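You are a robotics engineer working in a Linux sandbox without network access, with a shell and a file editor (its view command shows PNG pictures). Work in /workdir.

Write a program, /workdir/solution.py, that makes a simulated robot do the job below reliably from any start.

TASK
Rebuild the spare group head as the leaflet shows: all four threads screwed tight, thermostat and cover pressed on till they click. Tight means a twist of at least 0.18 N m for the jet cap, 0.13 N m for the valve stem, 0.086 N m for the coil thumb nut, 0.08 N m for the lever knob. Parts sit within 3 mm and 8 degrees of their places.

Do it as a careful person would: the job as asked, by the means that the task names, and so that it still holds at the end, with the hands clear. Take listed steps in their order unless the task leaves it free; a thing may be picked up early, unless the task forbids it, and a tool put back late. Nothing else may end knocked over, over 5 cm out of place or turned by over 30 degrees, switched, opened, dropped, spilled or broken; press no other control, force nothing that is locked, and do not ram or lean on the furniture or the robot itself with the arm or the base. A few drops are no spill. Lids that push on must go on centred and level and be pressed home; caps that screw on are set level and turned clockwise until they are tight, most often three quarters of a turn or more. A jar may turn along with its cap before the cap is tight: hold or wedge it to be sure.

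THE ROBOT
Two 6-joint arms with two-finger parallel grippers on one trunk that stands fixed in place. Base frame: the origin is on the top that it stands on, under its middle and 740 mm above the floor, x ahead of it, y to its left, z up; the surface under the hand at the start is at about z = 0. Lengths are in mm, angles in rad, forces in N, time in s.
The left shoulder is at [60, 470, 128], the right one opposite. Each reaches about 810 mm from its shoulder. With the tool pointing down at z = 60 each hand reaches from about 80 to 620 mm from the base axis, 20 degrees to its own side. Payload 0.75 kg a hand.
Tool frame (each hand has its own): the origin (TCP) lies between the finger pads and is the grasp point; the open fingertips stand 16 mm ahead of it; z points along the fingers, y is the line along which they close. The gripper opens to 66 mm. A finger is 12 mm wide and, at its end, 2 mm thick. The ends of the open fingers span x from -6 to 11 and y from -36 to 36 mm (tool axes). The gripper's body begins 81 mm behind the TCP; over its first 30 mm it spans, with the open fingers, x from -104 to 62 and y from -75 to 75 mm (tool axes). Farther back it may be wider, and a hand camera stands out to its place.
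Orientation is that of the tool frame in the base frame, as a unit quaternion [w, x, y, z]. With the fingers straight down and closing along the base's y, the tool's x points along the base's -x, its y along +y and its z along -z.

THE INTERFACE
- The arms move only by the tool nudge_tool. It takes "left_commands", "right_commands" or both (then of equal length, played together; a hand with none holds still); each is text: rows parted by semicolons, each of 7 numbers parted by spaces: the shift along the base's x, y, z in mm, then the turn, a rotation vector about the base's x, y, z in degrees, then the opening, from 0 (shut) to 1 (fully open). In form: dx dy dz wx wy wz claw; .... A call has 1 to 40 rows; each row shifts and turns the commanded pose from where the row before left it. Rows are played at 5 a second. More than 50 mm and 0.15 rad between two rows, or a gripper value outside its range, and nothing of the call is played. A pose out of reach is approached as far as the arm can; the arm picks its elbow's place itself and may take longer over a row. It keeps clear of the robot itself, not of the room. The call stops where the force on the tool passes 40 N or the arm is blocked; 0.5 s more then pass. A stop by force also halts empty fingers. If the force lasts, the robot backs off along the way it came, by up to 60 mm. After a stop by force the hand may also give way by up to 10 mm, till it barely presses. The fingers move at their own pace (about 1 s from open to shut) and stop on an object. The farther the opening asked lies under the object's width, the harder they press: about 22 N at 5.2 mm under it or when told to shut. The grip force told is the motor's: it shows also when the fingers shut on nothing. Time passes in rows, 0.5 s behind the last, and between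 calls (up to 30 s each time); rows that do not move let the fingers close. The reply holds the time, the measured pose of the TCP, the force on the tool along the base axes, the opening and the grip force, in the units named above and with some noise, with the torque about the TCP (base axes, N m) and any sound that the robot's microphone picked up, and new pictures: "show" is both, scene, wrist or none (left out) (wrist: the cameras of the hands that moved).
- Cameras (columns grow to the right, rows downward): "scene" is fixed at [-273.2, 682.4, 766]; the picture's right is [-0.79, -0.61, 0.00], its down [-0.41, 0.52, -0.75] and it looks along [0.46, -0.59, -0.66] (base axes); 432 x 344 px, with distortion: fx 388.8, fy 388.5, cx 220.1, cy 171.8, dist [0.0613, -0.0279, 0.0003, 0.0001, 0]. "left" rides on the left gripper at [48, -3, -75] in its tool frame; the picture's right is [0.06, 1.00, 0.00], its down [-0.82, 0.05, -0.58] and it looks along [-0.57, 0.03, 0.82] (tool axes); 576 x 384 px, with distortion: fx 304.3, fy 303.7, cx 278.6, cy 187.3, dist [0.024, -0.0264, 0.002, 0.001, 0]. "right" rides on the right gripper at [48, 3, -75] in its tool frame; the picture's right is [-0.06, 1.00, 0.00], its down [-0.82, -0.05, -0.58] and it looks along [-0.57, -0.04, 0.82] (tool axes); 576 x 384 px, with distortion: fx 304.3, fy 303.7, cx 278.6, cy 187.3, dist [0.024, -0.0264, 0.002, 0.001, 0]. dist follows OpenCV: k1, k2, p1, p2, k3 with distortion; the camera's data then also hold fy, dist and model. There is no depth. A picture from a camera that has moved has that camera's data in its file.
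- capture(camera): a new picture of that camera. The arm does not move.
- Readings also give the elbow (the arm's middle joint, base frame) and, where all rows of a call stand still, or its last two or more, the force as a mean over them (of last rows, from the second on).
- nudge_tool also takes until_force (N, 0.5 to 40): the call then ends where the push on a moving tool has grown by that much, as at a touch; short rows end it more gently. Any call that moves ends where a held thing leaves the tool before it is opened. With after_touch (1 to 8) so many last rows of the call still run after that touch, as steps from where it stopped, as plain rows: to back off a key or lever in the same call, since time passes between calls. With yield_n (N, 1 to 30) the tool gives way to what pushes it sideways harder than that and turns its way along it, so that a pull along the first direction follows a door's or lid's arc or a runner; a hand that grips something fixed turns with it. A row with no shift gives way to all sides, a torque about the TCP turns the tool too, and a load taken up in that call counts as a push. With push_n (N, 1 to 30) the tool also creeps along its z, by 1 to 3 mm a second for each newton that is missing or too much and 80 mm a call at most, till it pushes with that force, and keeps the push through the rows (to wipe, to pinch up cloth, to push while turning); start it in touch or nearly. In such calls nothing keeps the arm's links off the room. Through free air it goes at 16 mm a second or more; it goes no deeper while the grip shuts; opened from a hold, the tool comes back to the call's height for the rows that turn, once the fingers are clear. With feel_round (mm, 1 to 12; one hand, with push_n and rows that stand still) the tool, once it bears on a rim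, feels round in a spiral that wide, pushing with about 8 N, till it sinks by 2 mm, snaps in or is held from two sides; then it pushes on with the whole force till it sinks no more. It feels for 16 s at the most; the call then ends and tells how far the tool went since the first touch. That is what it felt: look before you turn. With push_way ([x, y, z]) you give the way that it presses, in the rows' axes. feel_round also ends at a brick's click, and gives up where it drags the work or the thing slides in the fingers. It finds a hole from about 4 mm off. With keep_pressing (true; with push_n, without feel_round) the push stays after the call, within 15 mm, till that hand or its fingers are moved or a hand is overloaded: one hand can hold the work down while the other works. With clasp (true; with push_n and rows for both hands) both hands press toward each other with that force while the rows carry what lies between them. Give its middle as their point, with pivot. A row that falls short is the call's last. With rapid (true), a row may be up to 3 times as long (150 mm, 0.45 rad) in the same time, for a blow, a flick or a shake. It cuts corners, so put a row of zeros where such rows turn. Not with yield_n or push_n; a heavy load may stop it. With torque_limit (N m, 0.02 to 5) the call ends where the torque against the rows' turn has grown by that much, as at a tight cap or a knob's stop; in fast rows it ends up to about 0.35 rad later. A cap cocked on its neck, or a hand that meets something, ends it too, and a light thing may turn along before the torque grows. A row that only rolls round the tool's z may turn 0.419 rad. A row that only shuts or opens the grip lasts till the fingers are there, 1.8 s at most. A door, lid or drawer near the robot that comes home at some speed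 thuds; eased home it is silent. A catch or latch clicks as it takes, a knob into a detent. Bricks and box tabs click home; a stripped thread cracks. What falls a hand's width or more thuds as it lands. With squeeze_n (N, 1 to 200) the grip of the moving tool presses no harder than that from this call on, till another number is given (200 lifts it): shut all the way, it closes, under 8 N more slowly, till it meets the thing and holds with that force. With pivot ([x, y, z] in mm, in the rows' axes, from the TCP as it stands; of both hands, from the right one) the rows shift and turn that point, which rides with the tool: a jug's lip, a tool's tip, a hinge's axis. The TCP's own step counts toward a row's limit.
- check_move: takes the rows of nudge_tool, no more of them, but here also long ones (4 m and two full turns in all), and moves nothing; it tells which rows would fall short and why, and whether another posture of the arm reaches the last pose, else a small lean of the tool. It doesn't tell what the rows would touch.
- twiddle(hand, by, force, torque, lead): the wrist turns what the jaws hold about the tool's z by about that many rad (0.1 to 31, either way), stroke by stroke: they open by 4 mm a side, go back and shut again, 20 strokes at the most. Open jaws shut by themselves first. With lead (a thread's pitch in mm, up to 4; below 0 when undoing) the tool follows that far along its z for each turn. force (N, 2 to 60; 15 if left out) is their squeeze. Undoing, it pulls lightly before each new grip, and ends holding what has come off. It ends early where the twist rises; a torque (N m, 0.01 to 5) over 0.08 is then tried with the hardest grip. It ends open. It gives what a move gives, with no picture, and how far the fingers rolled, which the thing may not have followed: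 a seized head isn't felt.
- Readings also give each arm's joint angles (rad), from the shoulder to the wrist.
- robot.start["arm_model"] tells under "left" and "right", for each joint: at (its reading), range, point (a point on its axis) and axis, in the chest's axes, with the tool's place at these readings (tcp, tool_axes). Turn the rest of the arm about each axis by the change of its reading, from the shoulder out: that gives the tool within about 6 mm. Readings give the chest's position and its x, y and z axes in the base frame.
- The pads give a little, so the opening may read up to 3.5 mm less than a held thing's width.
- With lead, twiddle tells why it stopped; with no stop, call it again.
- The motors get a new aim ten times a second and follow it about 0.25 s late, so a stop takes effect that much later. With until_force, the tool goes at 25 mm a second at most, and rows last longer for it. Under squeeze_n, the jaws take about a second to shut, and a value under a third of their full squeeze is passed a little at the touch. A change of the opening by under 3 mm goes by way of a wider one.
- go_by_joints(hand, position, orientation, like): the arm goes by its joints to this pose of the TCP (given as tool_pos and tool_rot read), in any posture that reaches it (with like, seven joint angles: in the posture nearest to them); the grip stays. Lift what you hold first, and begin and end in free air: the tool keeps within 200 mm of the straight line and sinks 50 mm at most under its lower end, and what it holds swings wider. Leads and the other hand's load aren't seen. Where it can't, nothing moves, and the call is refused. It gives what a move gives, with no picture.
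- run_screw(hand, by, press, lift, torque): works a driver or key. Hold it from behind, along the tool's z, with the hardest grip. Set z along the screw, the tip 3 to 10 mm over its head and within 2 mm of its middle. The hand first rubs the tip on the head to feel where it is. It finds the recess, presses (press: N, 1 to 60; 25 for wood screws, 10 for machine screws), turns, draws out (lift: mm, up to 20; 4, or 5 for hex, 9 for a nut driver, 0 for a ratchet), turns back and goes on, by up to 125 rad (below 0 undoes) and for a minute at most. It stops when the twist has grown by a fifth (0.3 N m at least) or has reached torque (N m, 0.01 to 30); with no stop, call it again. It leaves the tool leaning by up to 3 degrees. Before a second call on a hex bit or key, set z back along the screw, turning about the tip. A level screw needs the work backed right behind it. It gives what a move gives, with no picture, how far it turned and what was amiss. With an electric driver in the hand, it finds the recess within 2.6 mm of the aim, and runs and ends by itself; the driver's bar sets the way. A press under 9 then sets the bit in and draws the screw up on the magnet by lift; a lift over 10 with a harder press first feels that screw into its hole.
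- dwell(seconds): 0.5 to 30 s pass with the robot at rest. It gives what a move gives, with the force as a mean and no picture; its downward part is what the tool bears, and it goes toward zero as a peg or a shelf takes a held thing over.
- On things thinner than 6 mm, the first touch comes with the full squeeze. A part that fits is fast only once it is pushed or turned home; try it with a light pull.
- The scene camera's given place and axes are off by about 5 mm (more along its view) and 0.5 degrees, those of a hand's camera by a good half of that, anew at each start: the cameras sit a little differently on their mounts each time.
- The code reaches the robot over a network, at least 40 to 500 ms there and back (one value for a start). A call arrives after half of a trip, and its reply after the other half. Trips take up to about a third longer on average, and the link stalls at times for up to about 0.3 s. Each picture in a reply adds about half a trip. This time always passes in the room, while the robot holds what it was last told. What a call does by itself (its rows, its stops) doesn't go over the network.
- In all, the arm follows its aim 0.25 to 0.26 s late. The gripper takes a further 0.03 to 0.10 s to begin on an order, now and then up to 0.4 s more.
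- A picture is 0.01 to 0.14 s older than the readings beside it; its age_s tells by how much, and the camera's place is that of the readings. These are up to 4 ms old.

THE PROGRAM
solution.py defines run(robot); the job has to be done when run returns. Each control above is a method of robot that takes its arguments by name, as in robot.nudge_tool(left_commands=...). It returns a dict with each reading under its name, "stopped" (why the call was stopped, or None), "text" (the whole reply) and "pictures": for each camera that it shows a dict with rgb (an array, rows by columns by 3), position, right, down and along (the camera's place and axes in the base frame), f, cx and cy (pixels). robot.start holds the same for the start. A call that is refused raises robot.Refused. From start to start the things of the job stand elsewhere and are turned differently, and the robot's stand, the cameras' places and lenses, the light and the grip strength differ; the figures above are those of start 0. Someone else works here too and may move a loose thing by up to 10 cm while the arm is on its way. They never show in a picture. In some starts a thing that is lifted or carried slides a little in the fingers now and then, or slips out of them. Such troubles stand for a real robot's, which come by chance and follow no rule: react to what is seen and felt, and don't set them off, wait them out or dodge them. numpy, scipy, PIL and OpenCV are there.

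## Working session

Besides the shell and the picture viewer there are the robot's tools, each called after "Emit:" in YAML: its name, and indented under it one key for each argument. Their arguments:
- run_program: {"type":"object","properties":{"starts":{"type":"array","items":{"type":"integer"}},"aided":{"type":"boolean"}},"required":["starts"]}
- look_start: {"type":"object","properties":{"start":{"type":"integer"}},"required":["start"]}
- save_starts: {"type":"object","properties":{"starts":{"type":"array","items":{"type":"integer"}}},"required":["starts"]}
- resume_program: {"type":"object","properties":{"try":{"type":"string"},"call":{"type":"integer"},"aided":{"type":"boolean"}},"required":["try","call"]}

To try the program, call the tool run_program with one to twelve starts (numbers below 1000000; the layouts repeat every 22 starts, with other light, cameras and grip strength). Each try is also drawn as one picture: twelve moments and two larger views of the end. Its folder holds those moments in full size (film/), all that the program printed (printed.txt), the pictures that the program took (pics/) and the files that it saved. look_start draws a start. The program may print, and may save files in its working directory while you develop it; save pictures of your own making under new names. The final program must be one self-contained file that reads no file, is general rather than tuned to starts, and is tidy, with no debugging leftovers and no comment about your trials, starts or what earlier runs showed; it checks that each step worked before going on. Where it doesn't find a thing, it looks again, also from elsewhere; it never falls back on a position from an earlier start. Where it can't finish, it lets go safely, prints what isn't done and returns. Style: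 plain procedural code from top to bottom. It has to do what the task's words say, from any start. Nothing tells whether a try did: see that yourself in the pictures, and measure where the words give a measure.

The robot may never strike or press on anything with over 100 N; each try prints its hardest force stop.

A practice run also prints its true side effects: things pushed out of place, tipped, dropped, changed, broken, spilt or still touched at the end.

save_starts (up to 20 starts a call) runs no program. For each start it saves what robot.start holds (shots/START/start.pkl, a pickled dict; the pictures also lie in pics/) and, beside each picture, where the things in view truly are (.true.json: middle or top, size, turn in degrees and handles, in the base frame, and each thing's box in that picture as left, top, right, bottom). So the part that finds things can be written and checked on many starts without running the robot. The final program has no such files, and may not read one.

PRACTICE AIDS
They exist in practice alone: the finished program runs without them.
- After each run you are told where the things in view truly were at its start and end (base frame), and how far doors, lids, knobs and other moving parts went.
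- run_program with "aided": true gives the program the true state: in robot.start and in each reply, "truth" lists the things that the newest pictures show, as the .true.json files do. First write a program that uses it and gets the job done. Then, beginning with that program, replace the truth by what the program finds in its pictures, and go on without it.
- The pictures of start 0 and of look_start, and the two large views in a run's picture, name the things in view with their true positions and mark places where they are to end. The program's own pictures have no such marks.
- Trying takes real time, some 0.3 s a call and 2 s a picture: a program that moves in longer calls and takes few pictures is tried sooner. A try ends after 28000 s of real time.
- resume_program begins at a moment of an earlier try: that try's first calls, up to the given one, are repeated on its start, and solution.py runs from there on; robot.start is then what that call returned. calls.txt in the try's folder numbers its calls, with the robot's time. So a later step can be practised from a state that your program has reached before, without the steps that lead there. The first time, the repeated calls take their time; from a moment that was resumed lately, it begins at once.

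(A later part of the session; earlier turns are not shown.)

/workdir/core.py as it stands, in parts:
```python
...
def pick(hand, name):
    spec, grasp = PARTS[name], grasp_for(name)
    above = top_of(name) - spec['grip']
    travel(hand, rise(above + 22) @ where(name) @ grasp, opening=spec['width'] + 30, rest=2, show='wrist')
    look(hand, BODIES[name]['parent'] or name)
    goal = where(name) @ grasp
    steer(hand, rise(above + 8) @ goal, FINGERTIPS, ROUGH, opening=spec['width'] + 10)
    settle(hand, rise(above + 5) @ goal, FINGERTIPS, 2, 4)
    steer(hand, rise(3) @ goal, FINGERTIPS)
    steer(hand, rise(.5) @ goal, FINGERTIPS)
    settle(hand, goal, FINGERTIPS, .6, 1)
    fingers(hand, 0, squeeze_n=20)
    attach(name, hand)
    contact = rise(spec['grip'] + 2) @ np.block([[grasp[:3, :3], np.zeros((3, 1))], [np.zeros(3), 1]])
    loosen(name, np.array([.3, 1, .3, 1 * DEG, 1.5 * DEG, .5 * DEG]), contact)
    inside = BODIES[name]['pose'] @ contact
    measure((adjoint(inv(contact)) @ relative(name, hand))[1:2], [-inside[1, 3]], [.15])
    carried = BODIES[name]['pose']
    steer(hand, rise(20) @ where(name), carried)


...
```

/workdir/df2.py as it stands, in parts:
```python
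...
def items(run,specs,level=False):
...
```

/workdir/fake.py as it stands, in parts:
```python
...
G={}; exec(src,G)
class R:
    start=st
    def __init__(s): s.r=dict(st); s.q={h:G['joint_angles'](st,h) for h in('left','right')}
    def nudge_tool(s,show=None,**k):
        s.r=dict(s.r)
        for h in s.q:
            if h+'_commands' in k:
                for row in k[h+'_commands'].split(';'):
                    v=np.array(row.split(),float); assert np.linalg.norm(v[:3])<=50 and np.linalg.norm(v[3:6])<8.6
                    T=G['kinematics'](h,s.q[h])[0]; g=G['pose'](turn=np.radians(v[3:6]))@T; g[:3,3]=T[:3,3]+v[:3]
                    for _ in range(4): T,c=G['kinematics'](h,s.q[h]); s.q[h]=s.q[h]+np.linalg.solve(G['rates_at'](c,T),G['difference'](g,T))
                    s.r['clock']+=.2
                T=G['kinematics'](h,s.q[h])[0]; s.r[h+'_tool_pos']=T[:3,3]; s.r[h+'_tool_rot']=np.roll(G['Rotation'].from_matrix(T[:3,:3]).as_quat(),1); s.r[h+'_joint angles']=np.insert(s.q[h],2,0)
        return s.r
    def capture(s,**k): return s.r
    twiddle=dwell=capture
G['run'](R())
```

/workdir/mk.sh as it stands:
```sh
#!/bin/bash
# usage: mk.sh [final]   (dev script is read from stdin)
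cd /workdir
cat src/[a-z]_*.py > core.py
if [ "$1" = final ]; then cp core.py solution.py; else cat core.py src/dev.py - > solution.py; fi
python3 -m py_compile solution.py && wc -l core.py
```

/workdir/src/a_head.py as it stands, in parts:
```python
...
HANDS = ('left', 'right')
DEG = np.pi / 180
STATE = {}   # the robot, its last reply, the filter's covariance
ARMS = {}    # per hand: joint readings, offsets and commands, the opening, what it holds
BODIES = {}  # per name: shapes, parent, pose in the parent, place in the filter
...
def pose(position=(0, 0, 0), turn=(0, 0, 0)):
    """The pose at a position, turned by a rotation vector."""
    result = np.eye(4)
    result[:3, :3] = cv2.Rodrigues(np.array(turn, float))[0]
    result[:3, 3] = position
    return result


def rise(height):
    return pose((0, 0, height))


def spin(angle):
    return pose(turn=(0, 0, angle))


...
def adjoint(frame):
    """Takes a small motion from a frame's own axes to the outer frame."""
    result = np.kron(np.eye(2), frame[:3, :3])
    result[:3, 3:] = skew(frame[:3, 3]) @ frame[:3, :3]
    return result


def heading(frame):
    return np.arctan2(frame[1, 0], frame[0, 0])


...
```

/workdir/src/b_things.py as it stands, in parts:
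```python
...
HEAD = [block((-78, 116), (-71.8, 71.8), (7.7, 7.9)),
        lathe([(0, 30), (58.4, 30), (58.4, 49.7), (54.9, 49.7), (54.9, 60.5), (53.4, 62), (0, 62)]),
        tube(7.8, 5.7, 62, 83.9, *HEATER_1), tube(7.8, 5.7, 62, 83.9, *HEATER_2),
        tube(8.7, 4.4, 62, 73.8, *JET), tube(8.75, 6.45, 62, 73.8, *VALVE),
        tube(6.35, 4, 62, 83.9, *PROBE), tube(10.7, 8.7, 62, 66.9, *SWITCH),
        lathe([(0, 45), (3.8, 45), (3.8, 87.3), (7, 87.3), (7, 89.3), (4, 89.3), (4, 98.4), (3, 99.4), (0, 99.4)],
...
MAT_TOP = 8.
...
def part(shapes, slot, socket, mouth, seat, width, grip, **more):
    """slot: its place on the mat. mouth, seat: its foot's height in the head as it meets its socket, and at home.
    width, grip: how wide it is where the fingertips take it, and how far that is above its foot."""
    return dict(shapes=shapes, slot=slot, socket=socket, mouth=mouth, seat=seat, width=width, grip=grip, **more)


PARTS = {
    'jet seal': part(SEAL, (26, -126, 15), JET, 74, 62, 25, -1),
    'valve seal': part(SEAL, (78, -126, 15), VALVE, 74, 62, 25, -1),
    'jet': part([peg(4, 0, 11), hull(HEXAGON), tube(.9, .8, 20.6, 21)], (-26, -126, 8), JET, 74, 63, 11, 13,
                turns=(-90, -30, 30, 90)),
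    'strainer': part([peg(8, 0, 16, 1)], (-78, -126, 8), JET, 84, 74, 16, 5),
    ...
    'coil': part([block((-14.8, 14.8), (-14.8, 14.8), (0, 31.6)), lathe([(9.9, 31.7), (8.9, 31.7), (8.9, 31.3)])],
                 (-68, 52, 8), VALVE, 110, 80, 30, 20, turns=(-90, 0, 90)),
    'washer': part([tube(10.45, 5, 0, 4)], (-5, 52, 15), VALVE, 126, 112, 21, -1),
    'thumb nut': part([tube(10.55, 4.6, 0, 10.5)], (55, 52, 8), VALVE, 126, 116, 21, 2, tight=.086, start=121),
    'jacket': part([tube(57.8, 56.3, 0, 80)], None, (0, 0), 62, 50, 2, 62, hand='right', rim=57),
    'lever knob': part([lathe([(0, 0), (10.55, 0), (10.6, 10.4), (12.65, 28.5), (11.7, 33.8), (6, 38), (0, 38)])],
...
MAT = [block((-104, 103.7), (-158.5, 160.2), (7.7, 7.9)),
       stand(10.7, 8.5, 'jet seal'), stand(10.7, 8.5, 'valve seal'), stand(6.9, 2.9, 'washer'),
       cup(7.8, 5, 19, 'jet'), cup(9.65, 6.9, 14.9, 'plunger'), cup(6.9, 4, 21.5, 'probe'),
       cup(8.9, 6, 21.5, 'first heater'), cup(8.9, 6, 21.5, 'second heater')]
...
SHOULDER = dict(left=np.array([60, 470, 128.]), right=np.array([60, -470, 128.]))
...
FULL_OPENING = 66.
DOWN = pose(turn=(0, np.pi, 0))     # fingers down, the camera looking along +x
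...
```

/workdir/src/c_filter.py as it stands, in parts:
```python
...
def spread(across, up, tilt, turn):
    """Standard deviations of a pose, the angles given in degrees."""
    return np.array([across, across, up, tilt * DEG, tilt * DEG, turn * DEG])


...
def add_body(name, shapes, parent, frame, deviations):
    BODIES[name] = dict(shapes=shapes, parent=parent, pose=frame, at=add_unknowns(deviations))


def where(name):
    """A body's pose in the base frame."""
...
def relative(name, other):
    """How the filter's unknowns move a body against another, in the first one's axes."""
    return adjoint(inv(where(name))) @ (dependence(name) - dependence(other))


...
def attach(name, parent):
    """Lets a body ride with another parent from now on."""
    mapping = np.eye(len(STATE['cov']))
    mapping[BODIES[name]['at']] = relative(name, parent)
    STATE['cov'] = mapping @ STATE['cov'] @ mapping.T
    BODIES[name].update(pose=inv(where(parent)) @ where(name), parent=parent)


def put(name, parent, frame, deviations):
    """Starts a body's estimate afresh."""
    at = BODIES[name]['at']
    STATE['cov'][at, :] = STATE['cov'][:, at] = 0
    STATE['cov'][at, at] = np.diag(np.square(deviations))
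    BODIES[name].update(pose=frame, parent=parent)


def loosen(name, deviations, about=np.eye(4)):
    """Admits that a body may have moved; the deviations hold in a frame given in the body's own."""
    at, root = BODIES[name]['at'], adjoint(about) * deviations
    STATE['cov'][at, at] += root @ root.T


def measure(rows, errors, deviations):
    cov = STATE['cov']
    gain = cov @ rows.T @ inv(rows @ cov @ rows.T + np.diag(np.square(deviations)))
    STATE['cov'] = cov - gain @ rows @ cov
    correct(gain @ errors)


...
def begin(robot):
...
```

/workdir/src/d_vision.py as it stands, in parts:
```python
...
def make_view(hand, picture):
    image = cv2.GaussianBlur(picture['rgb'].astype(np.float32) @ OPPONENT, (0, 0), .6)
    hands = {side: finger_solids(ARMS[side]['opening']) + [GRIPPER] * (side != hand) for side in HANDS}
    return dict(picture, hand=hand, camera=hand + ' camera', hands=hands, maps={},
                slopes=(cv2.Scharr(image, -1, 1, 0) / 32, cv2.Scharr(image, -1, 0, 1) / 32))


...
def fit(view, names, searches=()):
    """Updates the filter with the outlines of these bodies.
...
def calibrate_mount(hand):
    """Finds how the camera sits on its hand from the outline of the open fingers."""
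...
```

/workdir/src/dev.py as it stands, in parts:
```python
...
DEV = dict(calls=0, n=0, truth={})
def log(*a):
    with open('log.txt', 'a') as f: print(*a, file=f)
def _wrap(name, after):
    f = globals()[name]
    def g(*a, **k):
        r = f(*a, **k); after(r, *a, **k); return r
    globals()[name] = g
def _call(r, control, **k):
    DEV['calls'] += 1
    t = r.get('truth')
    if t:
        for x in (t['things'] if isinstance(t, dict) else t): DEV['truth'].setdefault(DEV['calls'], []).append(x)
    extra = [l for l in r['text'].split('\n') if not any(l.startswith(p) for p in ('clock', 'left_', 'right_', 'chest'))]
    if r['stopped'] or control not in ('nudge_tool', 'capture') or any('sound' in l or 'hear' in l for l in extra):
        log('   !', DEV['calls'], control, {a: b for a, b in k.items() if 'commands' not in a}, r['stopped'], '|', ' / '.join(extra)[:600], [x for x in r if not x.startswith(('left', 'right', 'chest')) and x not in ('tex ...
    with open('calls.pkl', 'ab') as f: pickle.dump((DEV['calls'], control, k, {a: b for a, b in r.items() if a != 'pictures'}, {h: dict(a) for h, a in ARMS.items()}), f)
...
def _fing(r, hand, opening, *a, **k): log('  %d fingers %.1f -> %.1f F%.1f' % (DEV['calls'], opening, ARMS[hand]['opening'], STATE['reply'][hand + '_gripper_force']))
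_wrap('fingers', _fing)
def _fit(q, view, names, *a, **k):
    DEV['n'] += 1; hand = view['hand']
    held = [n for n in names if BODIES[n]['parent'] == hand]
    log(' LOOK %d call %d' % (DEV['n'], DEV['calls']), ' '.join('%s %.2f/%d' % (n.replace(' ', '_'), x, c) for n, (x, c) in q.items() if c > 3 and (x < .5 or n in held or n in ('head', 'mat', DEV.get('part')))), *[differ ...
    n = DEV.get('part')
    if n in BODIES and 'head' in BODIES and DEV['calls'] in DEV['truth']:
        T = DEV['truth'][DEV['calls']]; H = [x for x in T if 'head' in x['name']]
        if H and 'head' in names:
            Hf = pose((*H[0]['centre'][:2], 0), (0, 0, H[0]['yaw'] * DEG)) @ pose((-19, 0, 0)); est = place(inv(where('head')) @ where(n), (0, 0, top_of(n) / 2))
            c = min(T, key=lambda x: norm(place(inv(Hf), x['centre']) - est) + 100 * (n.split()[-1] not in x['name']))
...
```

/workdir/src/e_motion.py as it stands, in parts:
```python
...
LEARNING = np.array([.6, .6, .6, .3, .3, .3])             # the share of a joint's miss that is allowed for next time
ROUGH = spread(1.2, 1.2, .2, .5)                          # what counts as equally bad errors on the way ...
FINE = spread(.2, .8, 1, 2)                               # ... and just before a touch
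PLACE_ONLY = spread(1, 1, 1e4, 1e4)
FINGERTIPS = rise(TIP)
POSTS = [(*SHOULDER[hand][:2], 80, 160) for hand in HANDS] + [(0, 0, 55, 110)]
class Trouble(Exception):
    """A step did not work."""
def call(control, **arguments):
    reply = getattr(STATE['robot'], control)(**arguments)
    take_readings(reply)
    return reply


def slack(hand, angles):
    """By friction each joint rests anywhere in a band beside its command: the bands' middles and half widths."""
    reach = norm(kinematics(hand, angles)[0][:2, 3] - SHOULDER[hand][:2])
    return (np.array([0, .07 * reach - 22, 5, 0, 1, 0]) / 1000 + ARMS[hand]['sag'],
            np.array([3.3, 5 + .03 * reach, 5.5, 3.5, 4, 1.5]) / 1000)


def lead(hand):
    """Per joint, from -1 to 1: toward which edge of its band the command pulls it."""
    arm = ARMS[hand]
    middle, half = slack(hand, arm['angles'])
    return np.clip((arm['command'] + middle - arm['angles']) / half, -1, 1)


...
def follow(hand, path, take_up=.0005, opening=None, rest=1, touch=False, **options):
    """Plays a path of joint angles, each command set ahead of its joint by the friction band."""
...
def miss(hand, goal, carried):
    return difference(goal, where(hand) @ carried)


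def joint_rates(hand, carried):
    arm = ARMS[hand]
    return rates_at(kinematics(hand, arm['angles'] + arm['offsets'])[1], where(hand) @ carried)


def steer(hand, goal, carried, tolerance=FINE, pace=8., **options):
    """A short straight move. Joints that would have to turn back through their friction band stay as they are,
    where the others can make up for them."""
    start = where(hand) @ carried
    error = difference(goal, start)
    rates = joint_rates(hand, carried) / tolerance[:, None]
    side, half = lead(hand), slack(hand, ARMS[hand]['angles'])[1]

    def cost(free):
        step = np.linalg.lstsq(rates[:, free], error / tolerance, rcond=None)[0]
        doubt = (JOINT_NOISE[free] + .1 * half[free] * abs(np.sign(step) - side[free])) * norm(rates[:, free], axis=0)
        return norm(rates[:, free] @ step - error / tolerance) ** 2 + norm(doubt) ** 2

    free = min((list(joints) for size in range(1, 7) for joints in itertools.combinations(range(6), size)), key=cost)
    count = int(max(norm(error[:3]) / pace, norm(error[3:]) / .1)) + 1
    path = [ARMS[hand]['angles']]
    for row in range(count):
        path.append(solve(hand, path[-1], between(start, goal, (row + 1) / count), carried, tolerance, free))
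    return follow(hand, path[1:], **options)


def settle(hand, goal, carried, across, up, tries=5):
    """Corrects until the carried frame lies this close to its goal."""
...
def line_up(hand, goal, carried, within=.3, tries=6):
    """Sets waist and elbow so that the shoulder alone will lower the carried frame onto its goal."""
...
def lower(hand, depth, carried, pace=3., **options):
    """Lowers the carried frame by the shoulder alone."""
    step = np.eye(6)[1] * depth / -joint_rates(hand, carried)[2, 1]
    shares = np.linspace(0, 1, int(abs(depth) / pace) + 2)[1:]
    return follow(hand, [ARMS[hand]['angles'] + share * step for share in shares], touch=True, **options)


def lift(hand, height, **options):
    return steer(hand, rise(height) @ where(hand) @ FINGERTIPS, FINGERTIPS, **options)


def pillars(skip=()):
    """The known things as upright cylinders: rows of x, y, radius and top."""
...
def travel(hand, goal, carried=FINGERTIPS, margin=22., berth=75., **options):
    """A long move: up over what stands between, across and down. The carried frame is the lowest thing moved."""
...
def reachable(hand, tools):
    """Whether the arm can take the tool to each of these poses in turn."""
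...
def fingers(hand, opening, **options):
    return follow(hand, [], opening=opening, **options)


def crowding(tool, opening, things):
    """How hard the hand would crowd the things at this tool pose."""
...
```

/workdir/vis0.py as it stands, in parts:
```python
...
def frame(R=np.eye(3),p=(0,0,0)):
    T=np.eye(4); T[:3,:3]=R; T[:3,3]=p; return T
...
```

```bash
cd /workdir; export OPENBLAS_NUM_THREADS=1
python3 - <<'E'
s=open('src/e_motion.py').read()
s=s.replace("ROUGH = spread(1.2","STIFFNESS = np.array([43, 265, 227, 10, 37, 10]) * 1000.   # N mm per rad\nROUGH = spread(1.2")
s=s.replace("def lift(hand","""def press(hand, force, carried, depth=0.):
    \"\"\"Pushes straight down on the carried frame with a force, reached in steps. No force lets the arm go slack.\"\"\"
    angles = ARMS[hand]['angles']
    bend = -force * joint_rates(hand, carried)[2] / STIFFNESS
    return follow(hand, [angles + share * bend for share in np.linspace(0, 1, int(force / 4) + 2)[1:]], touch=True)


def lift(hand""").replace("def press(hand, force, carried, depth=0.)","def press(hand, force, carried)")
open('src/e_motion.py','w').write(s)
E
cat > src/f_job.py <<'E'
# ---------------------------------------------------------------- looking

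def family(anchor):
    """An anchor, what stands on it and what the hands hold."""
    return [name for name, body in BODIES.items()
            if body['shapes'] and (name == anchor or body['parent'] in (anchor, *HANDS))]


def anchor_of(name):
    return BODIES[name]['parent'] or name


def look(hand, anchor):
    pictures = STATE['reply']['pictures']
    if hand not in pictures:
        pictures = call('capture', camera=hand)['pictures']
    view = make_view(hand, pictures[hand])
    names = family(anchor)
    return fit(view, names, [anchor] + [name for name in names if BODIES[name]['parent'] in HANDS])


def view_from(hand, target, distance, bearing, anchor):
    """Looks at a point from this distance, with the fingers straight down."""
    tool = spin(bearing) @ DOWN
    camera = tool @ BODIES[hand + ' camera']['pose']
    tool[:3, 3] = target - distance * camera[:3, :3] @ (0, -.2, .98) - camera[:3, 3]
    travel(hand, tool @ FINGERTIPS, opening=FULL_OPENING, show='wrist')
    return look(hand, anchor)


# ---------------------------------------------------------------- handling

def home(name, height):
    return where('head') @ pose((*PARTS[name]['socket'], height))


def in_head(name):
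    """Where a part's foot is, measured from its socket and in height from the table."""
    return (inv(home(name, 0)) @ where(name))[:3, 3]


def top_of(name):
    return max(shape['profile'][:, 1].max() if 'profile' in shape else shape['corners'][:, 2].max()
               for shape in PARTS[name]['shapes'])


def outward(hand, frame):
    """The bearing of a frame from a shoulder."""
    return np.arctan2(*(frame[:2, 3] - SHOULDER[hand][:2])[::-1])


def grip_frame(name, turn, lean=0., ahead=0.):
    """The fingertips' frame in the part's own."""
    spec = PARTS[name]
    return (spin(turn) @ pose((0, spec.get('rim', 0), spec['grip'] + 3), (0, lean, 0)) @ DOWN @ pose((-ahead, 0, 3)))


def grasp_for(hand, name):
    """The grasp that the arm reaches, and that leaves the hand most room, at both ends of the way."""
    spec, things = PARTS[name], np.r_[pillars([name]), POSTS]
    ends = where(name), home(name, spec['seat'])
    ahead = 0 if 'tight' in spec or 'rim' in spec else 2
    natural = outward(hand, ends[0]) - heading(ends[0])

    def cost(choice):
        turn, lean = choice
        tool = grip_frame(name, turn, lean, ahead) @ inv(FINGERTIPS)
        return (sum(crowding(end @ tool, spec['width'] + room, things) for end, room in zip(ends, (10, 6)))
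                + sum(4 * (1 - np.cos(heading(end) + turn - outward(hand, end))) for end in ends) + 25 * abs(lean))

    turns = [turn for turn in np.arange(-180, 180, 15) * DEG if np.cos(turn - natural) > -.2
             and (round(turn / DEG) - spec.get('flats', (0, 15))[0]) % spec.get('flats', (0, 15))[1] == 0]
    for turn, lean in sorted(itertools.product(turns, np.array([0, 12, 18, -12]) * DEG), key=cost)[:40]:
        grasp = grip_frame(name, turn, lean, ahead)
        tools = [rise(height) @ end @ grasp @ inv(FINGERTIPS) for end in ends for height in (45, -10, 45)]
        if reachable(hand, tools):
            return grasp
    raise Trouble(f'the {name} is out of reach')


def come_down(hand, name, grasp):
    """Brings the open fingers round a part."""
    spec = PARTS[name]
    above = top_of(name) - spec['grip']
    travel(hand, rise(above + 22) @ where(name) @ grasp, opening=min(spec['width'] + 30, FULL_OPENING), show='wrist')
    look(hand, anchor_of(name))
    goal = where(name) @ grasp
    steer(hand, rise(above + 7) @ goal, FINGERTIPS, ROUGH, opening=spec['width'] + 10)
    settle(hand, rise(above + 5) @ goal, FINGERTIPS, 2, 4)
    steer(hand, rise(3) @ goal, FINGERTIPS, spread(.4, .8, .3, 1))
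    steer(hand, rise(.5) @ goal, FINGERTIPS)
    if not settle(hand, goal, FINGERTIPS, .8, 1) and norm(miss(hand, goal, FINGERTIPS)[:3]) > 2.5:
        raise Trouble(f'the fingers did not get round the {name}')


def holds(hand, name):
    return -4 < ARMS[hand]['opening'] - PARTS[name]['width'] < 3 and ARMS[hand]['opening'] > .6


def pick(hand, name):
    grasp, anchor = grasp_for(hand, name), anchor_of(name)
    come_down(hand, name, grasp)
    fingers(hand, 0, squeeze_n=200)
    if not holds(hand, name):
        raise Trouble(f'the fingers missed the {name}')
    attach(name, hand)
    contact = grasp @ pose((0, 0, -3))
    loosen(name, np.array([.3, 1, .2, 1.5 * DEG, 1 * DEG, .5 * DEG]), contact)
    inside, rows = BODIES[name]['pose'] @ contact, adjoint(inv(contact)) @ relative(name, hand)
    measure(rows[[1, 3]], [-inside[1, 3], inside[1, 2]], [.15, .5 * DEG])
    if anchor != name:
        loosen(anchor, spread(.7, 0, 0, .2))
    lift(hand, 18, rest=0)


def enter(hand, name):
    """Lowers the held part past the rim of its socket."""
    mouth = PARTS[name]['mouth']
    for attempt in range(5):
        steer(hand, home(name, mouth + 7), BODIES[name]['pose'], ROUGH, show='wrist')
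        look(hand, 'head')
        carried = BODIES[name]['pose']
        if abs(in_head(name)[2] - mouth - 6) > 3:
            steer(hand, home(name, mouth + 5), carried)
        line_up(hand, home(name, mouth), carried)
        lower(hand, in_head(name)[2] - mouth + 5, carried, rest=2)
        if in_head(name)[2] < mouth - 2:
            return
        call('capture', camera=hand)
        look(hand, 'head')
        lift(hand, 14)
    raise Trouble(f'the {name} does not enter its place')


def insert(hand, name):
    spec = PARTS[name]
    size = spec.get('rim', 0) + 75
    travel(hand, home(name, max(spec['mouth'] + 20, spec.get('over', 0))), BODIES[name]['pose'], berth=size, show='wrist')
    if not holds(hand, name):
        raise Trouble(f'the {name} slipped out of the fingers')
    look(hand, 'head')
    enter(hand, name)
    carried = BODIES[name]['pose']
    steer(hand, home(name, spec.get('start', spec['seat']) - 2), carried, pace=5, touch=True)
    press(hand, 3, carried)
    if spec.get('click'):
        for force in (10, 16, 22, 28, 34):
            press(hand, force, carried)
            if 'click' in STATE['reply']['text']:
                break
    press(hand, 0, carried)
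    call('capture', camera=hand)
    look(hand, 'head')


def release(hand, name):
    spec = PARTS[name]
    height = in_head(name)[2]
    attach(name, 'head')
    fingers(hand, spec['width'] + 7)
    put(name, 'head', pose((*spec['socket'], height if 'tight' in spec else spec['seat'])), spread(.5, 2, 1, 3))
    withdraw(hand, name)


def withdraw(hand, name):
    spec = PARTS[name]
    lift(hand, top_of(name) - spec['grip'] + 14, rest=0)
    fingers(hand, 60, show='wrist')
    loosen('head', spread(.3, 0, 0, .2))
    look(hand, 'head')


def screw(hand, name):
    spec = PARTS[name]
    grasp = grip_frame(name, outward(hand, where(name)) - heading(where(name)))
    come_down(hand, name, grasp)
    for _ in range(3):
        reply = call('twiddle', hand=hand, by=12, force=15, torque=1.25 * spec['tight'], lead=1.5)
        if 'no stop' not in reply['text']:
            break
    ARMS[hand].update(command=ARMS[hand]['angles'], adrift=True, claw=ARMS[hand]['opening'] / FULL_OPENING)
    put(name, 'head', pose((*spec['socket'], spec['seat'])), spread(.3, 3, .5, 3))
    withdraw(hand, name)


def stand_by(hand):
    side = 1 if hand == 'left' else -1
    travel(hand, pose((200, 290 * side, 190)) @ spin(-side * 55 * DEG) @ DOWN)


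def use(hand):
    """Gives the place over the head to one hand."""
    if STATE.get('working', hand) != hand:
        stand_by(STATE['working'])
    STATE['working'] = hand


def survey():
    for hand in HANDS:
        calibrate_mount(hand)
    add_body('mat', MAT, None, pose((140, 265, 0), (0, 0, -np.pi / 2)), spread(20, .1, .03, 6))
    add_body('head', HEAD, None, pose((155, 30, 0), (0, 0, -np.pi / 2)), spread(25, .1, .03, 15))
    for name, spec in PARTS.items():
        if spec['slot']:
            add_body(name, spec['shapes'], 'mat', pose(spec['slot']), spread(.3, .05, .3, .5))
    for name, spot in (('jacket', (220, -250)), ('cover', (62, -235))):
        add_body(name, PARTS[name]['shapes'], None, pose((*spot, MAT_TOP), (0, 0, -np.pi / 2)), spread(20, .1, .03, .01))
    use('right')
    view_from('right', where('head')[:3, 3] + (0, 0, 50), 260, 90 * DEG, 'head')
    view_from('right', where('head')[:3, 3] + (0, 0, 50), 190, 40 * DEG, 'head')
    view_from('right', where('jacket')[:3, 3] + (0, 0, 40), 260, 50 * DEG, 'jacket')
    view_from('right', where('cover')[:3, 3] + (0, 0, 20), 230, 90 * DEG, 'cover')
    use('left')
    view_from('left', where('mat')[:3, 3], 300, 0, 'mat')
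    view_from('left', where('mat')[:3, 3], 220, -80 * DEG, 'mat')
    view_from('left', where('head')[:3, 3] + (0, 0, 50), 260, -90 * DEG, 'head')
    view_from('left', where('head')[:3, 3] + (0, 0, 50), 190, -30 * DEG, 'head')


def fit_part(name):
    spec = PARTS[name]
    hand = spec.get('hand', 'left')
    use(hand)
    pick(hand, name)
    insert(hand, name)
    release(hand, name)
    if 'tight' in spec:
        use(spec.get('driver', hand))
        screw(spec.get('driver', hand), name)


def run(robot):
    begin(robot)
    survey()
    for name in PARTS:
        fit_part(name)


E
python3 - <<'E'
s=open('src/b_things.py').read()
s=s.replace("turns=(-90, -30, 30, 90)","flats=(30, 60)").replace("turns=(-90, 0, 90)","flats=(0, 90), over=140").replace("hand='right', rim=57","hand='right', rim=57, over=140")
open('src/b_things.py','w').write(s)
s=open('src/dev.py').read()
s=s.replace("_wrap('fingers', _fing)","""_wrap('fingers', _fing)
def _pos(tag):
    def after(r, hand, *a, **k):
        n = DEV.get('part'); rp = STATE['reply']
        log('  %d %s %s %s t%.0f -> %s at' % (DEV['calls'], hand[0], tag, a[0] if np.isscalar(a[0]) else '', rp['clock'], r), in_head(n), 'tilt', (inv(where('head')) @ where(n))[:2, 2] / DEG, ''.join('+' if x > .6 else '-' if x < -.6 else '0' for x in lead(hand)), 'w%.1f F%s' % (rp[hand + '_grip_width'], rp[hand + '_ft_force']))
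    return after
_wrap('line_up', _pos('LU')); _wrap('lower', _pos('LO')); _wrap('press', _pos('PR'))
_wrap('grasp_for', lambda r, h, n: log('  grasp turn %.0f lean %.0f checks %d' % (heading(r @ DOWN) / DEG, np.arccos(-r[2, 2]) / DEG, DEV.pop('checks', 0))))
def _chk(r, *a): DEV['checks'] = DEV.get('checks', 0) + 1; DEV['calls'] += 0
_wrap('reachable', _chk)""")
s=s.replace("""any(l.startswith(p) for p in ('clock', 'left_', 'right_', 'chest'))]""","""any(l.startswith(p) for p in ('clock', 'left_', 'right_', 'chest', 'left joints', 'right joints'))]""")
s=s.replace("""or any('sound' in l or 'hear' in l for l in extra):""","""or any(l.strip() and 'picture' not in l for l in extra):""")
s=s.replace("' / '.join(extra)[:600], [x for x in r if not x.startswith(('left', 'right', 'chest')) and x not in ('text', 'clock', 'pictures', 'stopped', 'truth')])","' / '.join(extra)[:700])")
open('src/dev.py','w').write(s)
s=open('fake.py').read()
s=s.replace("    twiddle=dwell=capture","    twiddle=dwell=capture\n    def check_move(s,**k): return dict(text='')")
s=s.replace("s.r['clock']+=.2","s.r['clock']+=.2; s.r[h+'_grip_width']=v[6]*66 or G['PARTS'][G['DEV']['part']]['width']")
open('fake.py','w').write(s)
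E
./mk.sh <<'E'
def script(robot):
    begin(robot); survey()
    for name in PARTS: fit_part(name)
E
sed -i 's/G\[.run.\](R())/G["look"]=lambda *a,**k: {}\nG["run"](R())/' fake.py; time python3 fake.py; tail -30 /tmp/fk/log.txt | cut -c1-200; grep grasp /tmp/fk/log.txt
```

```text
1058 core.py
Traceback (most recent call last):
  File "<string>", line 1134, in run
  File "<string>", line 1140, in script
  File "<string>", line 1049, in fit_part
  File "<string>", line 1121, in g
  File "<string>", line 996, in screw
  File "<string>", line 913, in come_down
Trouble: the fingers did not get round the valve stem

  231 l st t201 z108.0 err -1.90  3.57 -1.94 rot  0.9 -0.1 -0.4 lead 0+0+-- w26.5 F[0.6, 0.1, 0.7]
  237 l LU  t203 -> False at [ -1.09  -0.96 139.93] tilt [-1.3 -2.6] 0+-+-- w26.5 F[0.6, 0.1, 0.7]
  238 l LO 43.932599955477286 t206 -> True at [-3.   -0.05 97.13] tilt [ 4.9  -1.65] 0+0+-- w26.5 F[0.6, 0.1, 0.7]
  239 l st t208 z70.0 err  1.11  1.46  0.82 rot  2.3 -2.4  0.2 lead ++++-- w26.5 F[0.6, 0.1, 0.7]
  240 l PR 3 t208 -> True at [-4.04  0.58 66.38] tilt [ 3.4  -2.11] ++++-- w26.5 F[0.6, 0.1, 0.7]
  241 l PR 0 t209 -> True at [-5.1   1.62 68.16] tilt [ 3.81 -2.3 ] ++++-- w26.5 F[0.6, 0.1, 0.7]
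== release left valve stem  call 242  t 209
  243 fingers 33.5 -> 33.5 F0.0
  244 l st t211 z140.7 err -0.49  4.34 16.40 rot -1.4 -0.7 -0.1 lead ++-+-- w33.5 F[0.6, 0.1, 0.7]
  245 fingers 60.0 -> 60.0 F0.0
== screw left valve stem  call 245  t 211
  246 l TR t213 z149.7 err  1.79  3.62  1.65 rot  0.1  0.7  0.2 lead +00--+ w56.5 F[0.6, 0.1, 0.7]
  247 l st t214 z134.7 err  1.31  0.91 -5.38 rot  0.9  0.6 -0.0 lead +++--+ w36.5 F[0.6, 0.1, 0.7]
  248 l st t215 z74.2 err  0.08 -1.55 -2.20 rot  0.3  0.8 -0.0 lead +++--+ w36.5 F[0.6, 0.1, 0.7]
  249 l st t216 z71.7 err -0.90 -0.09  0.39 rot  0.6  1.3 -0.1 lead +++--+ w36.5 F[0.6, 0.1, 0.7]
  250 l st t216 z71.2 err  1.25  1.07  1.86 rot  0.8  1.7  0.2 lead 0++--+ w36.5 F[0.6, 0.1, 0.7]
  251 l st t216 z71.2 err -3.17  0.15  0.14 rot  0.6  2.0 -0.4 lead 0++--+ w36.5 F[0.6, 0.1, 0.7]
  252 l st t217 z71.2 err -1.20 -1.62 -0.57 rot  0.3  0.3 -0.2 lead +++--+ w36.5 F[0.6, 0.1, 0.7]
  253 l st t217 z71.2 err  1.13  1.26 -1.64 rot  0.7  0.8  0.2 lead 0++--+ w36.5 F[0.6, 0.1, 0.7]
  254 l st t218 z71.2 err -2.34 -2.95  2.48 rot  0.2  0.9 -0.3 lead 0+0--+ w36.5 F[0.6, 0.1, 0.7]
Traceback (most recent call last):
  File "<string>", line 1134, in run
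  File "<string>", line 1140, in script
  File "<string>", line 1049, in fit_part
  File "<string>", line 1121, in g
  File "<string>", line 996, in screw
  File "<string>", line 913, in come_down
Trouble: the fingers did not get round the valve stem

END calls 254 clock 217.5999999999962 cpu 17.85176365
  grasp turn 15 lean 0 checks 1
  grasp turn 60 lean 0 checks 1
  grasp turn -30 lean 0 checks 1
  grasp turn 0 lean 12 checks 1
  grasp turn 0 lean 12 checks 1
  grasp turn 0 lean 0 checks 1
  grasp turn 0 lean 0 checks 1
  grasp turn -15 lean 0 checks 1
real	0m20.997s
user	0m17.416s
sys	0m0.581s
```

```bash
cd /workdir; export OPENBLAS_NUM_THREADS=1; python3 - <<'E'
s=open('fake.py').read()
s=s.replace("for h in('left','right')}","for h in('left','right')}; s.a=dict(s.q)")
s=s.replace("                    s.r['clock']+=.2","""                    re=np.linalg.norm(T[:2,3]-G['SHOULDER'][h][:2]); m=s.q[h]+np.array([0,.07*re-22,5,0,1,0])/1000+np.random.randn(6)*.0007; w=np.array([3.3,5+.03*re,5.5,3.5,4,1.5])/1000; s.a[h]=np.clip(s.a[h],m-w,m+w)
                    s.r['clock']+=.2""")
s=s.replace("T=G['kinematics'](h,s.q[h])[0]; s.r[h+'_tool_pos']","T=G['kinematics'](h,s.a[h])[0]; s.r[h+'_tool_pos']").replace("np.insert(s.q[h],2,0)","np.insert(s.a[h],2,0)")
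open('fake.py','w').write(s)
E
time python3 fake.py; tail -42 /tmp/fk/log.txt | cut -c1-200; grep -B1 grasp /tmp/fk/log.txt | grep -v '^--' | paste - - | cut -c1-120
```

```text
Traceback (most recent call last):
  File "<string>", line 1134, in run
  File "<string>", line 1140, in script
  File "<string>", line 1044, in fit_part
  File "<string>", line 1121, in g
  File "<string>", line 922, in pick
  File "<string>", line 913, in come_down
Trouble: the fingers did not get round the strainer

  58 l st t67 z24.0 err -0.08 -0.30  0.28 rot -0.1 -0.1  0.1 lead 0++0-0 w21.0 F[0.6, 0.1, 0.7]
  59 l st t68 z21.5 err  0.07  0.26  1.74 rot  0.2 -0.1  0.1 lead 0+0000 w21.0 F[0.6, 0.1, 0.7]
  60 l st t68 z21.0 err  0.07  0.26  2.24 rot  0.2 -0.1 -0.0 lead 0+000- w21.0 F[0.6, 0.1, 0.7]
  61 l st t68 z21.0 err  0.07  0.26  2.24 rot  0.2 -0.1 -0.0 lead 0+0000 w21.0 F[0.6, 0.1, 0.7]
  62 l st t69 z21.0 err  0.07  0.26  2.24 rot  0.2 -0.1 -0.0 lead 0+000+ w21.0 F[0.6, 0.1, 0.7]
  63 l st t69 z21.0 err  0.07  0.26  2.24 rot  0.2 -0.1  0.1 lead 0+0000 w21.0 F[0.6, 0.1, 0.7]
  64 l st t70 z21.0 err  0.07  0.26  2.24 rot  0.2 -0.1 -0.0 lead 0+000- w21.0 F[0.6, 0.1, 0.7]
  65 fingers 0.0 -> 11.0 F0.0
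  66 l st t70 z41.2 err -0.01 -0.09 -0.17 rot -3.0  0.8 -0.0 lead 0-00+0 w11.0 F[0.6, 0.1, 0.7]
== insert left jet  call 66  t 70
  67 l TR t74 z94.0 err -0.42 -0.16 -0.16 rot -0.0  0.0 -0.0 lead -++--- w11.0 F[0.6, 0.1, 0.7]
  68 l st t75 z81.0 err  0.49  0.39 -0.89 rot  0.1  0.1  0.0 lead -++0-0 w11.0 F[0.6, 0.1, 0.7]
  70 l LU  t76 -> True at [ 0.57  0.13 80.99] tilt [-0.06  0.02] -++000 w11.0 F[0.6, 0.1, 0.7]
  71 l LO 11.987575869376187 t77 -> True at [-0.67 -0.11 69.57] tilt [1.28 0.29] 0+0000 w11.0 F[0.6, 0.1, 0.7]
  72 l st t78 z61.0 err  0.04 -0.13  0.38 rot  2.1  0.4 -0.0 lead 0+-000 w11.0 F[0.6, 0.1, 0.7]
  73 l PR 3 t78 -> True at [-0.96 -0.22 57.89] tilt [2.48 0.54] 0+++-0 w11.0 F[0.6, 0.1, 0.7]
  74 l PR 0 t78 -> True at [-0.96 -0.22 57.89] tilt [2.48 0.54] 0+0000 w11.0 F[0.6, 0.1, 0.7]
== release left jet  call 75  t 78
  76 fingers 18.0 -> 18.0 F0.0
  77 l st t79 z95.1 err -0.01  0.07 -0.79 rot -2.3 -0.5 -0.0 lead 0-+000 w18.0 F[0.6, 0.1, 0.7]
  78 fingers 60.0 -> 60.0 F0.0
== pick left strainer  call 78  t 79
  grasp turn -15 lean 12 checks 1
  79 l TR t84 z45.6 err -0.11  0.06  0.03 rot -0.1  0.1  0.0 lead 0+++-- w46.0 F[0.6, 0.1, 0.7]
  80 l st t84 z30.6 err -0.07 -0.11  0.07 rot -0.1  0.0  0.1 lead 0++0-0 w26.0 F[0.6, 0.1, 0.7]
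  81 l st t85 z15.6 err  0.04 -0.17  0.04 rot -0.0 -0.0 -0.1 lead 0++0-- w26.0 F[0.6, 0.1, 0.7]
  82 l st t85 z13.1 err  0.14  0.12  2.18 rot  0.1 -0.1 -0.1 lead 0+0000 w26.0 F[0.6, 0.1, 0.7]
  83 l st t86 z12.6 err  0.14  0.12  2.68 rot  0.1 -0.1 -0.1 lead 0+000+ w26.0 F[0.6, 0.1, 0.7]
  84 l st t86 z12.6 err  0.14  0.12  2.68 rot  0.1 -0.1 -0.0 lead 0+000+ w26.0 F[0.6, 0.1, 0.7]
  85 l st t86 z12.6 err  0.14  0.12  2.68 rot  0.1 -0.1 -0.0 lead 0+0000 w26.0 F[0.6, 0.1, 0.7]
  86 l st t87 z12.6 err  0.14  0.12  2.68 rot  0.1 -0.1 -0.0 lead 0+0000 w26.0 F[0.6, 0.1, 0.7]
  87 l st t87 z12.6 err  0.14  0.12  2.68 rot  0.1 -0.1  0.0 lead 0+0000 w26.0 F[0.6, 0.1, 0.7]
Traceback (most recent call last):
  File "<string>", line 1134, in run
  File "<string>", line 1140, in script
  File "<string>", line 1044, in fit_part
  File "<string>", line 1121, in g
  File "<string>", line 922, in pick
  File "<string>", line 913, in come_down
Trouble: the fingers did not get round the strainer

END calls 87 clock 87.2000000000007 cpu 8.641369541
== pick left jet seal  call 9  t 29	  grasp turn 15 lean 0 checks 1
== pick left valve seal  call 31  t 45	  grasp turn 60 lean 0 checks 1
== pick left jet  call 55  t 61	  grasp turn -30 lean 0 checks 1
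== pick left strainer  call 78  t 79	  grasp turn -15 lean 12 checks 1
real	0m11.529s
user	0m8.458s
sys	0m0.337s
```

```bash
cd /workdir; export OPENBLAS_NUM_THREADS=1; python3 - <<'E'
s=open('src/e_motion.py').read()
s=s.replace("""FINE = spread(.2, .8, 1, 2)                               # ... and just before a touch
""","""FINE = spread(.4, .5, 1, 2)                               # ... just before a touch ...
UPRIGHT = spread(.5, .8, .25, 1)                          # ... and along a part or its socket
""")
s=s.replace("def steer(hand, goal, carried, tolerance=FINE,","def steer(hand, goal, carried, tolerance=UPRIGHT,")
open('src/e_motion.py','w').write(s)
s=open('src/f_job.py').read()
s=s.replace("""    steer(hand, rise(3) @ goal, FINGERTIPS, spread(.4, .8, .3, 1))
    steer(hand, rise(.5) @ goal, FINGERTIPS)
""","""    steer(hand, rise(3) @ goal, FINGERTIPS)
    steer(hand, rise(.3) @ goal, FINGERTIPS, FINE)
""").replace("steer(hand, home(name, mouth + 5), carried)","steer(hand, home(name, mouth + 5), carried, FINE)")
open('src/f_job.py','w').write(s)
E
./mk.sh <<'E'
def script(robot):
    begin(robot); survey()
    for name in PARTS: fit_part(name)
E
time python3 fake.py; tail -32 /tmp/fk/log.txt | cut -c1-200; grep -B1 grasp /tmp/fk/log.txt | grep -v '^--' | paste - - | cut -c1-120
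```

```text
1059 core.py
  351 r st t325 z131.7 err -1.25 -1.46  0.25 rot  0.1 -0.1  0.1 lead -++0-0 w34.5 F[-0.3, -0.1, 0.4]
  352 r st t326 z109.7 err  0.02  0.46  0.11 rot  0.1 -0.1  0.0 lead -++0-0 w34.5 F[-0.3, -0.1, 0.4]
  353 r st t326 z107.0 err -0.06  0.10  0.09 rot  0.2 -0.1  0.0 lead 0++0-0 w34.5 F[-0.3, -0.1, 0.4]
   ! 354 twiddle {'hand': 'right', 'by': 12, 'force': 15, 'torque': 0.1, 'lead': 1.5} None | 
  355 r st t327 z139.0 err  0.66  2.75 -0.97 rot -0.1  0.0 -0.0 lead 0--0+0 w34.5 F[-0.3, -0.1, 0.4]
  356 fingers 60.0 -> 60.0 F0.1
== pick right cover  call 356  t 328
  grasp turn -180 lean 0 checks 1
  357 r TR t331 z64.0 err  0.31 -0.06 -0.41 rot -0.1 -0.0 -0.2 lead +++0-- w59.0 F[-0.3, -0.1, 0.4]
  358 r st t331 z49.0 err -0.15  0.51 -0.08 rot -0.0 -0.0 -0.2 lead +++0-- w39.0 F[-0.3, -0.1, 0.4]
  359 r st t332 z33.0 err -0.16  0.25  0.13 rot  0.1 -0.0 -0.1 lead 0++0-- w39.0 F[-0.3, -0.1, 0.4]
  360 r st t332 z30.3 err -0.16  0.13 -0.27 rot -0.4 -0.0 -0.1 lead 0+00-0 w39.0 F[-0.3, -0.1, 0.4]
  361 fingers 0.0 -> 29.0 F0.1
  362 r st t333 z48.0 err  0.01  0.01  0.44 rot  0.0 -0.0 -0.0 lead 0--0+- w29.0 F[-0.3, -0.1, 0.4]
== insert right cover  call 362  t 333
  363 r TR t336 z150.0 err -0.14 -1.81  1.65 rot -0.0  0.0 -0.1 lead -+-0+- w29.0 F[-0.3, -0.1, 0.4]
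  364 r st t337 z137.0 err  0.20  0.01 -1.87 rot -0.1  0.0 -0.1 lead 0+0000 w29.0 F[-0.3, -0.1, 0.4]
  364 r LU  t337 -> True at [ -0.01   0.2  135.13] tilt [-0.06  0.05] 0+0000 w29.0 F[-0.3, -0.1, 0.4]
  365 r LO 10.130641045153936 t338 -> True at [ -0.06   0.21 125.97] tilt [-1.07  0.24] 0+0000 w29.0 F[-0.3, -0.1, 0.4]
  366 r st t339 z115.0 err  0.23  0.17  0.91 rot  0.2  0.0 -0.1 lead 0-+0-0 w29.0 F[-0.3, -0.1, 0.4]
  367 r PR 3 t339 -> True at [ -0.07   0.21 112.52] tilt [-0.11  0.06] 0++000 w29.0 F[-0.3, -0.1, 0.4]
  368 r PR 10 t340 -> True at [ 2.38 -0.53 99.46] tilt [-1.66  0.41] 0+++00 w29.0 F[-0.3, -0.1, 0.4]
  369 r PR 16 t341 -> True at [ 6.4  -1.58 78.97] tilt [-4.    0.93] 0+++00 w29.0 F[-0.3, -0.1, 0.4]
  370 r PR 22 t343 -> True at [12.63 -2.76 50.63] tilt [-7.05  1.51] 0++0-- w29.0 F[-0.3, -0.1, 0.4]
  371 r PR 28 t345 -> True at [19.51 -3.75 15.51] tilt [-10.15   2.02] 0++-0- w29.0 F[-0.3, -0.1, 0.4]
  372 r PR 34 t347 -> True at [ 27.9   -5.65 -25.87] tilt [-13.1    2.66] 0+++-- w29.0 F[-0.3, -0.1, 0.4]
  373 r PR 0 t347 -> True at [ 27.9   -5.65 -25.87] tilt [-13.1    2.66] 0+000- w29.0 F[-0.3, -0.1, 0.4]
== release right cover  call 374  t 347
  375 fingers 36.0 -> 36.0 F0.1
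  376 r st t348 z21.1 err  0.21  1.09  0.40 rot  0.2 -0.0  0.0 lead 0--0+0 w36.0 F[-0.3, -0.1, 0.4]
  377 fingers 60.0 -> 60.0 F0.1
END calls 377 clock 348.1999999999888 cpu 31.022729272
== pick left jet seal  call 9  t 29	  grasp turn 15 lean 0 checks 1
== pick left valve seal  call 30  t 44	  grasp turn 60 lean 0 checks 1
== pick left jet  call 50  t 59	  grasp turn -30 lean 0 checks 1
== pick left strainer  call 71  t 77	  grasp turn -15 lean 12 checks 1
== pick left jet cap  call 88  t 93	  grasp turn 15 lean 18 checks 1
== pick left plunger  call 116  t 115	  grasp turn 15 lean 0 checks 1
== pick left spring  call 135  t 130	  grasp turn 15 lean 0 checks 1
== pick left valve stem  call 153  t 144	  grasp turn -15 lean 0 checks 1
== pick left first heater  call 176  t 166	  grasp turn 15 lean 12 checks 1
== pick left second heater  call 195  t 182	  grasp turn 15 lean 12 checks 1
== pick left thermostat  call 212  t 199	  grasp turn -15 lean 0 checks 1
== pick left probe  call 234  t 220	  grasp turn 15 lean 0 checks 1
== pick left coil  call 252  t 236	  grasp turn 0 lean 0 checks 1
== pick left washer  call 269  t 252	  grasp turn 30 lean 0 checks 1
== pick left thumb nut  call 286  t 266	  grasp turn 15 lean 0 checks 1
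== pick right jacket  call 311  t 285	  grasp turn 150 lean 0 checks 1
== pick left lever knob  call 331  t 304	  grasp turn 30 lean 0 checks 1
== pick right cover  call 356  t 328	  grasp turn -180 lean 0 checks 1
real	0m37.070s
user	0m30.846s
sys	0m0.343s
```

```bash
cd /workdir; python3 - <<'E'
s=open('src/f_job.py').read()
s=s.replace("if 'click' in STATE['reply']['text']:","if 'click' in STATE['reply']['text'] or in_head(name)[2] < spec['seat'] - 4:")
open('src/f_job.py','w').write(s)
E
./mk.sh <<'E'
def script(robot):
    begin(robot); survey()
    for name in PARTS: fit_part(name)
E
```

```text
1059 core.py
```

Emit:
run_program:
  starts: [0,5]
  aided: true

```text
start 0: the program crashed; ended at 70 s after 29 calls; force stops 0; side effects: spare base is still touched; spare seal is still touched; picture: runs/010_start0/film.png
truly, at the start (base frame, mm): spare group head middle [143.0, 5.0, 50.0], turned -90.0 degrees; red seal middle [12.0, 239.0, 17.0], turned -90.0 degrees; red seal middle [12.0, 187.0, 17.0], turned -90.0 degrees; brass jet middle [12.0, 291.0, 19.0], turned -90.0 degrees; mesh strainer middle [12.0, 343.0, 16.0], turned -90.0 degrees; valve plunger middle [68.0, 291.0, 25.0], turned -90.0 degrees; valve spring middle [68.0, 239.0, 15.0], turned -90.0 degrees; heater cartridge middle [124.0, 343.0, 27.0], turned -90.0 degrees; heater cartridge middle [124.0, 291.0, 27.0], turned -90.0 degrees; temperature probe middle [124.0, 239.0, 28.0], turned -90.0 degrees; chrome jacket middle [220.0, -245.0, 48.0], turned -90.0 degrees; jet cap middle [68.0, 343.0, 23.0], turned -90.0 degrees; valve stem middle [68.0, 187.0, 38.0], turned -90.0 degrees; safety thermostat middle [124.0, 187.0, 18.0], turned -90.0 degrees; coil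 thumb nut middle [190.0, 210.0, 14.0], turned -90.0 degrees; group cover middle [62.0, -231.0, 25.0], turned -90.0 degrees
truly, at the end (base frame, mm): spare group head middle [143.0, 5.0, 50.0], turned -90.0 degrees; red seal middle [143.0, -6.0, 67.0], turned -90.0 degrees; red seal middle [12.0, 189.0, 17.0], turned -90.0 degrees; brass jet middle [13.0, 293.0, 19.0], turned -90.0 degrees; mesh strainer middle [13.0, 345.0, 16.0], turned -90.0 degrees; valve plunger middle [69.0, 292.0, 25.0], turned -90.0 degrees; valve spring middle [68.0, 240.0, 15.0], turned -90.0 degrees; heater cartridge middle [125.0, 344.0, 27.0], turned -90.0 degrees; heater cartridge middle [125.0, 292.0, 27.0], turned -90.0 degrees; temperature probe middle [124.0, 240.0, 28.0], turned -90.0 degrees; thick washer middle [191.0, 271.0, 17.0], turned -90.0 degrees; chrome jacket middle [220.0, -245.0, 48.0], turned -90.0 degrees; jet cap middle [69.0, 344.0, 23.0], turned -90.0 degrees; valve stem middle [68.0, 188.0, 38.0], turned -90.0 degrees; safety thermostat middle [124.0, 188.0, 18.0], turned -90.0 degrees; coil thumb nut middle [190.0, 211.0, 14.0], turned -90.0 degrees
   ~^^^^^^^^^
  File "solution.py", line 973, in insert
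    call('capture', camera=hand)
    ~~~~^^^^^^^^^^^^^^^^^^^^^^^^
  File "solution.py", line 1071, in g
    r = f(*a, **k); after(r, *a, **k); return r
  File "solution.py", line 614, in call
    take_readings(reply)
    ~~~~~~~~~~~~~^^^^^^^
  File "solution.py", line 394, in take_readings
    angles = joint_angles(reply, hand)
  File "solution.py", line 286, in joint_angles
    angles = np.delete(np.array(reply[hand + '_joint angles'], float), 2)
                                ~~~~~^^^^^^^^^^^^^^^^^^^^^^^^
KeyError: 'left_joint angles'

Traceback (most recent call last):
  File "solution.py", line 1138, in run
    log('END calls', DEV['calls'], 'clock', STATE['reply']['clock'], 'cpu', time.process_time())
                                            ~~~~~~~~~~~~~~^^^^^^^^^
KeyError: 'clock'

start 5: the program crashed; ended at 67 s after 24 calls; force stops 0; side effects: spare seal is still touched; picture: runs/010_start5/film.png
truly, at the start (base frame, mm): spare group head middle [167.0, -7.0, 50.0], turned -101.0 degrees; red seal middle [9.0, 246.0, 17.0], turned -91.0 degrees; red seal middle [8.0, 194.0, 17.0], turned -91.0 degrees; brass jet middle [10.0, 298.0, 19.0], turned -91.0 degrees; mesh strainer middle [11.0, 350.0, 16.0], turned -91.0 degrees; valve plunger middle [66.0, 296.0, 25.0], turned -91.0 degrees; valve spring middle [65.0, 244.0, 15.0], turned -91.0 degrees; heater cartridge middle [123.0, 347.0, 27.0], turned -91.0 degrees; heater cartridge middle [122.0, 295.0, 27.0], turned -91.0 degrees; temperature probe middle [121.0, 243.0, 28.0], turned -91.0 degrees; solenoid coil middle [189.0, 336.0, 24.0], turned -91.0 degrees; thick washer middle [188.0, 273.0, 17.0], turned -91.0 degrees; chrome jacket middle [233.0, -248.0, 48.0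], turned -90.0 degrees; jet cap middle [67.0, 348.0, 23.0], turned -91.0 degrees; valve stem middle [64.0, 192.0, 38.0], turned -91.0 degrees; safety thermostat middle [120.0, 191.0, 18.0], turned -91.0 degrees
truly, at the end (base frame, mm): spare group head middle [167.0, -7.0, 50.0], turned -101.0 degrees; red seal middle [165.0, -19.0, 75.0], turned -102.0 degrees; red seal middle [7.0, 194.0, 17.0], turned -91.0 degrees; brass jet middle [9.0, 297.0, 19.0], turned -91.0 degrees; mesh strainer middle [10.0, 349.0, 16.0], turned -91.0 degrees; valve plunger middle [65.0, 296.0, 25.0], turned -91.0 degrees; valve spring middle [64.0, 244.0, 15.0], turned -91.0 degrees; heater cartridge middle [122.0, 347.0, 27.0], turned -91.0 degrees; heater cartridge middle [121.0, 295.0, 27.0], turned -91.0 degrees; temperature probe middle [120.0, 243.0, 28.0], turned -91.0 degrees; solenoid coil middle [188.0, 336.0, 24.0], turned -91.0 degrees; thick washer middle [187.0, 273.0, 17.0], turned -91.0 degrees; chrome jacket middle [233.0, -248.0, 48.0], turned -90.0 degrees; jet cap middle [66.0, 348.0, 23.0], turned -91.0 degrees; valve stem middle [63.0, 192.0, 38.0], turned -91.0 degrees; safety thermostat middle [119.0, 191.0, 18.0], turned -91.0 degrees
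~~^^^^^^^^^^^^
  File "solution.py", line 950, in enter
    call('capture', camera=hand)
    ~~~~^^^^^^^^^^^^^^^^^^^^^^^^
  File "solution.py", line 1071, in g
    r = f(*a, **k); after(r, *a, **k); return r
  File "solution.py", line 614, in call
    take_readings(reply)
    ~~~~~~~~~~~~~^^^^^^^
  File "solution.py", line 394, in take_readings
    angles = joint_angles(reply, hand)
  File "solution.py", line 286, in joint_angles
    angles = np.delete(np.array(reply[hand + '_joint angles'], float), 2)
                                ~~~~~^^^^^^^^^^^^^^^^^^^^^^^^
KeyError: 'left_joint angles'

Traceback (most recent call last):
  File "solution.py", line 1138, in run
    log('END calls', DEV['calls'], 'clock', STATE['reply']['clock'], 'cpu', time.process_time())
                                            ~~~~~~~~~~~~~~^^^^^^^^^
KeyError: 'clock'
```

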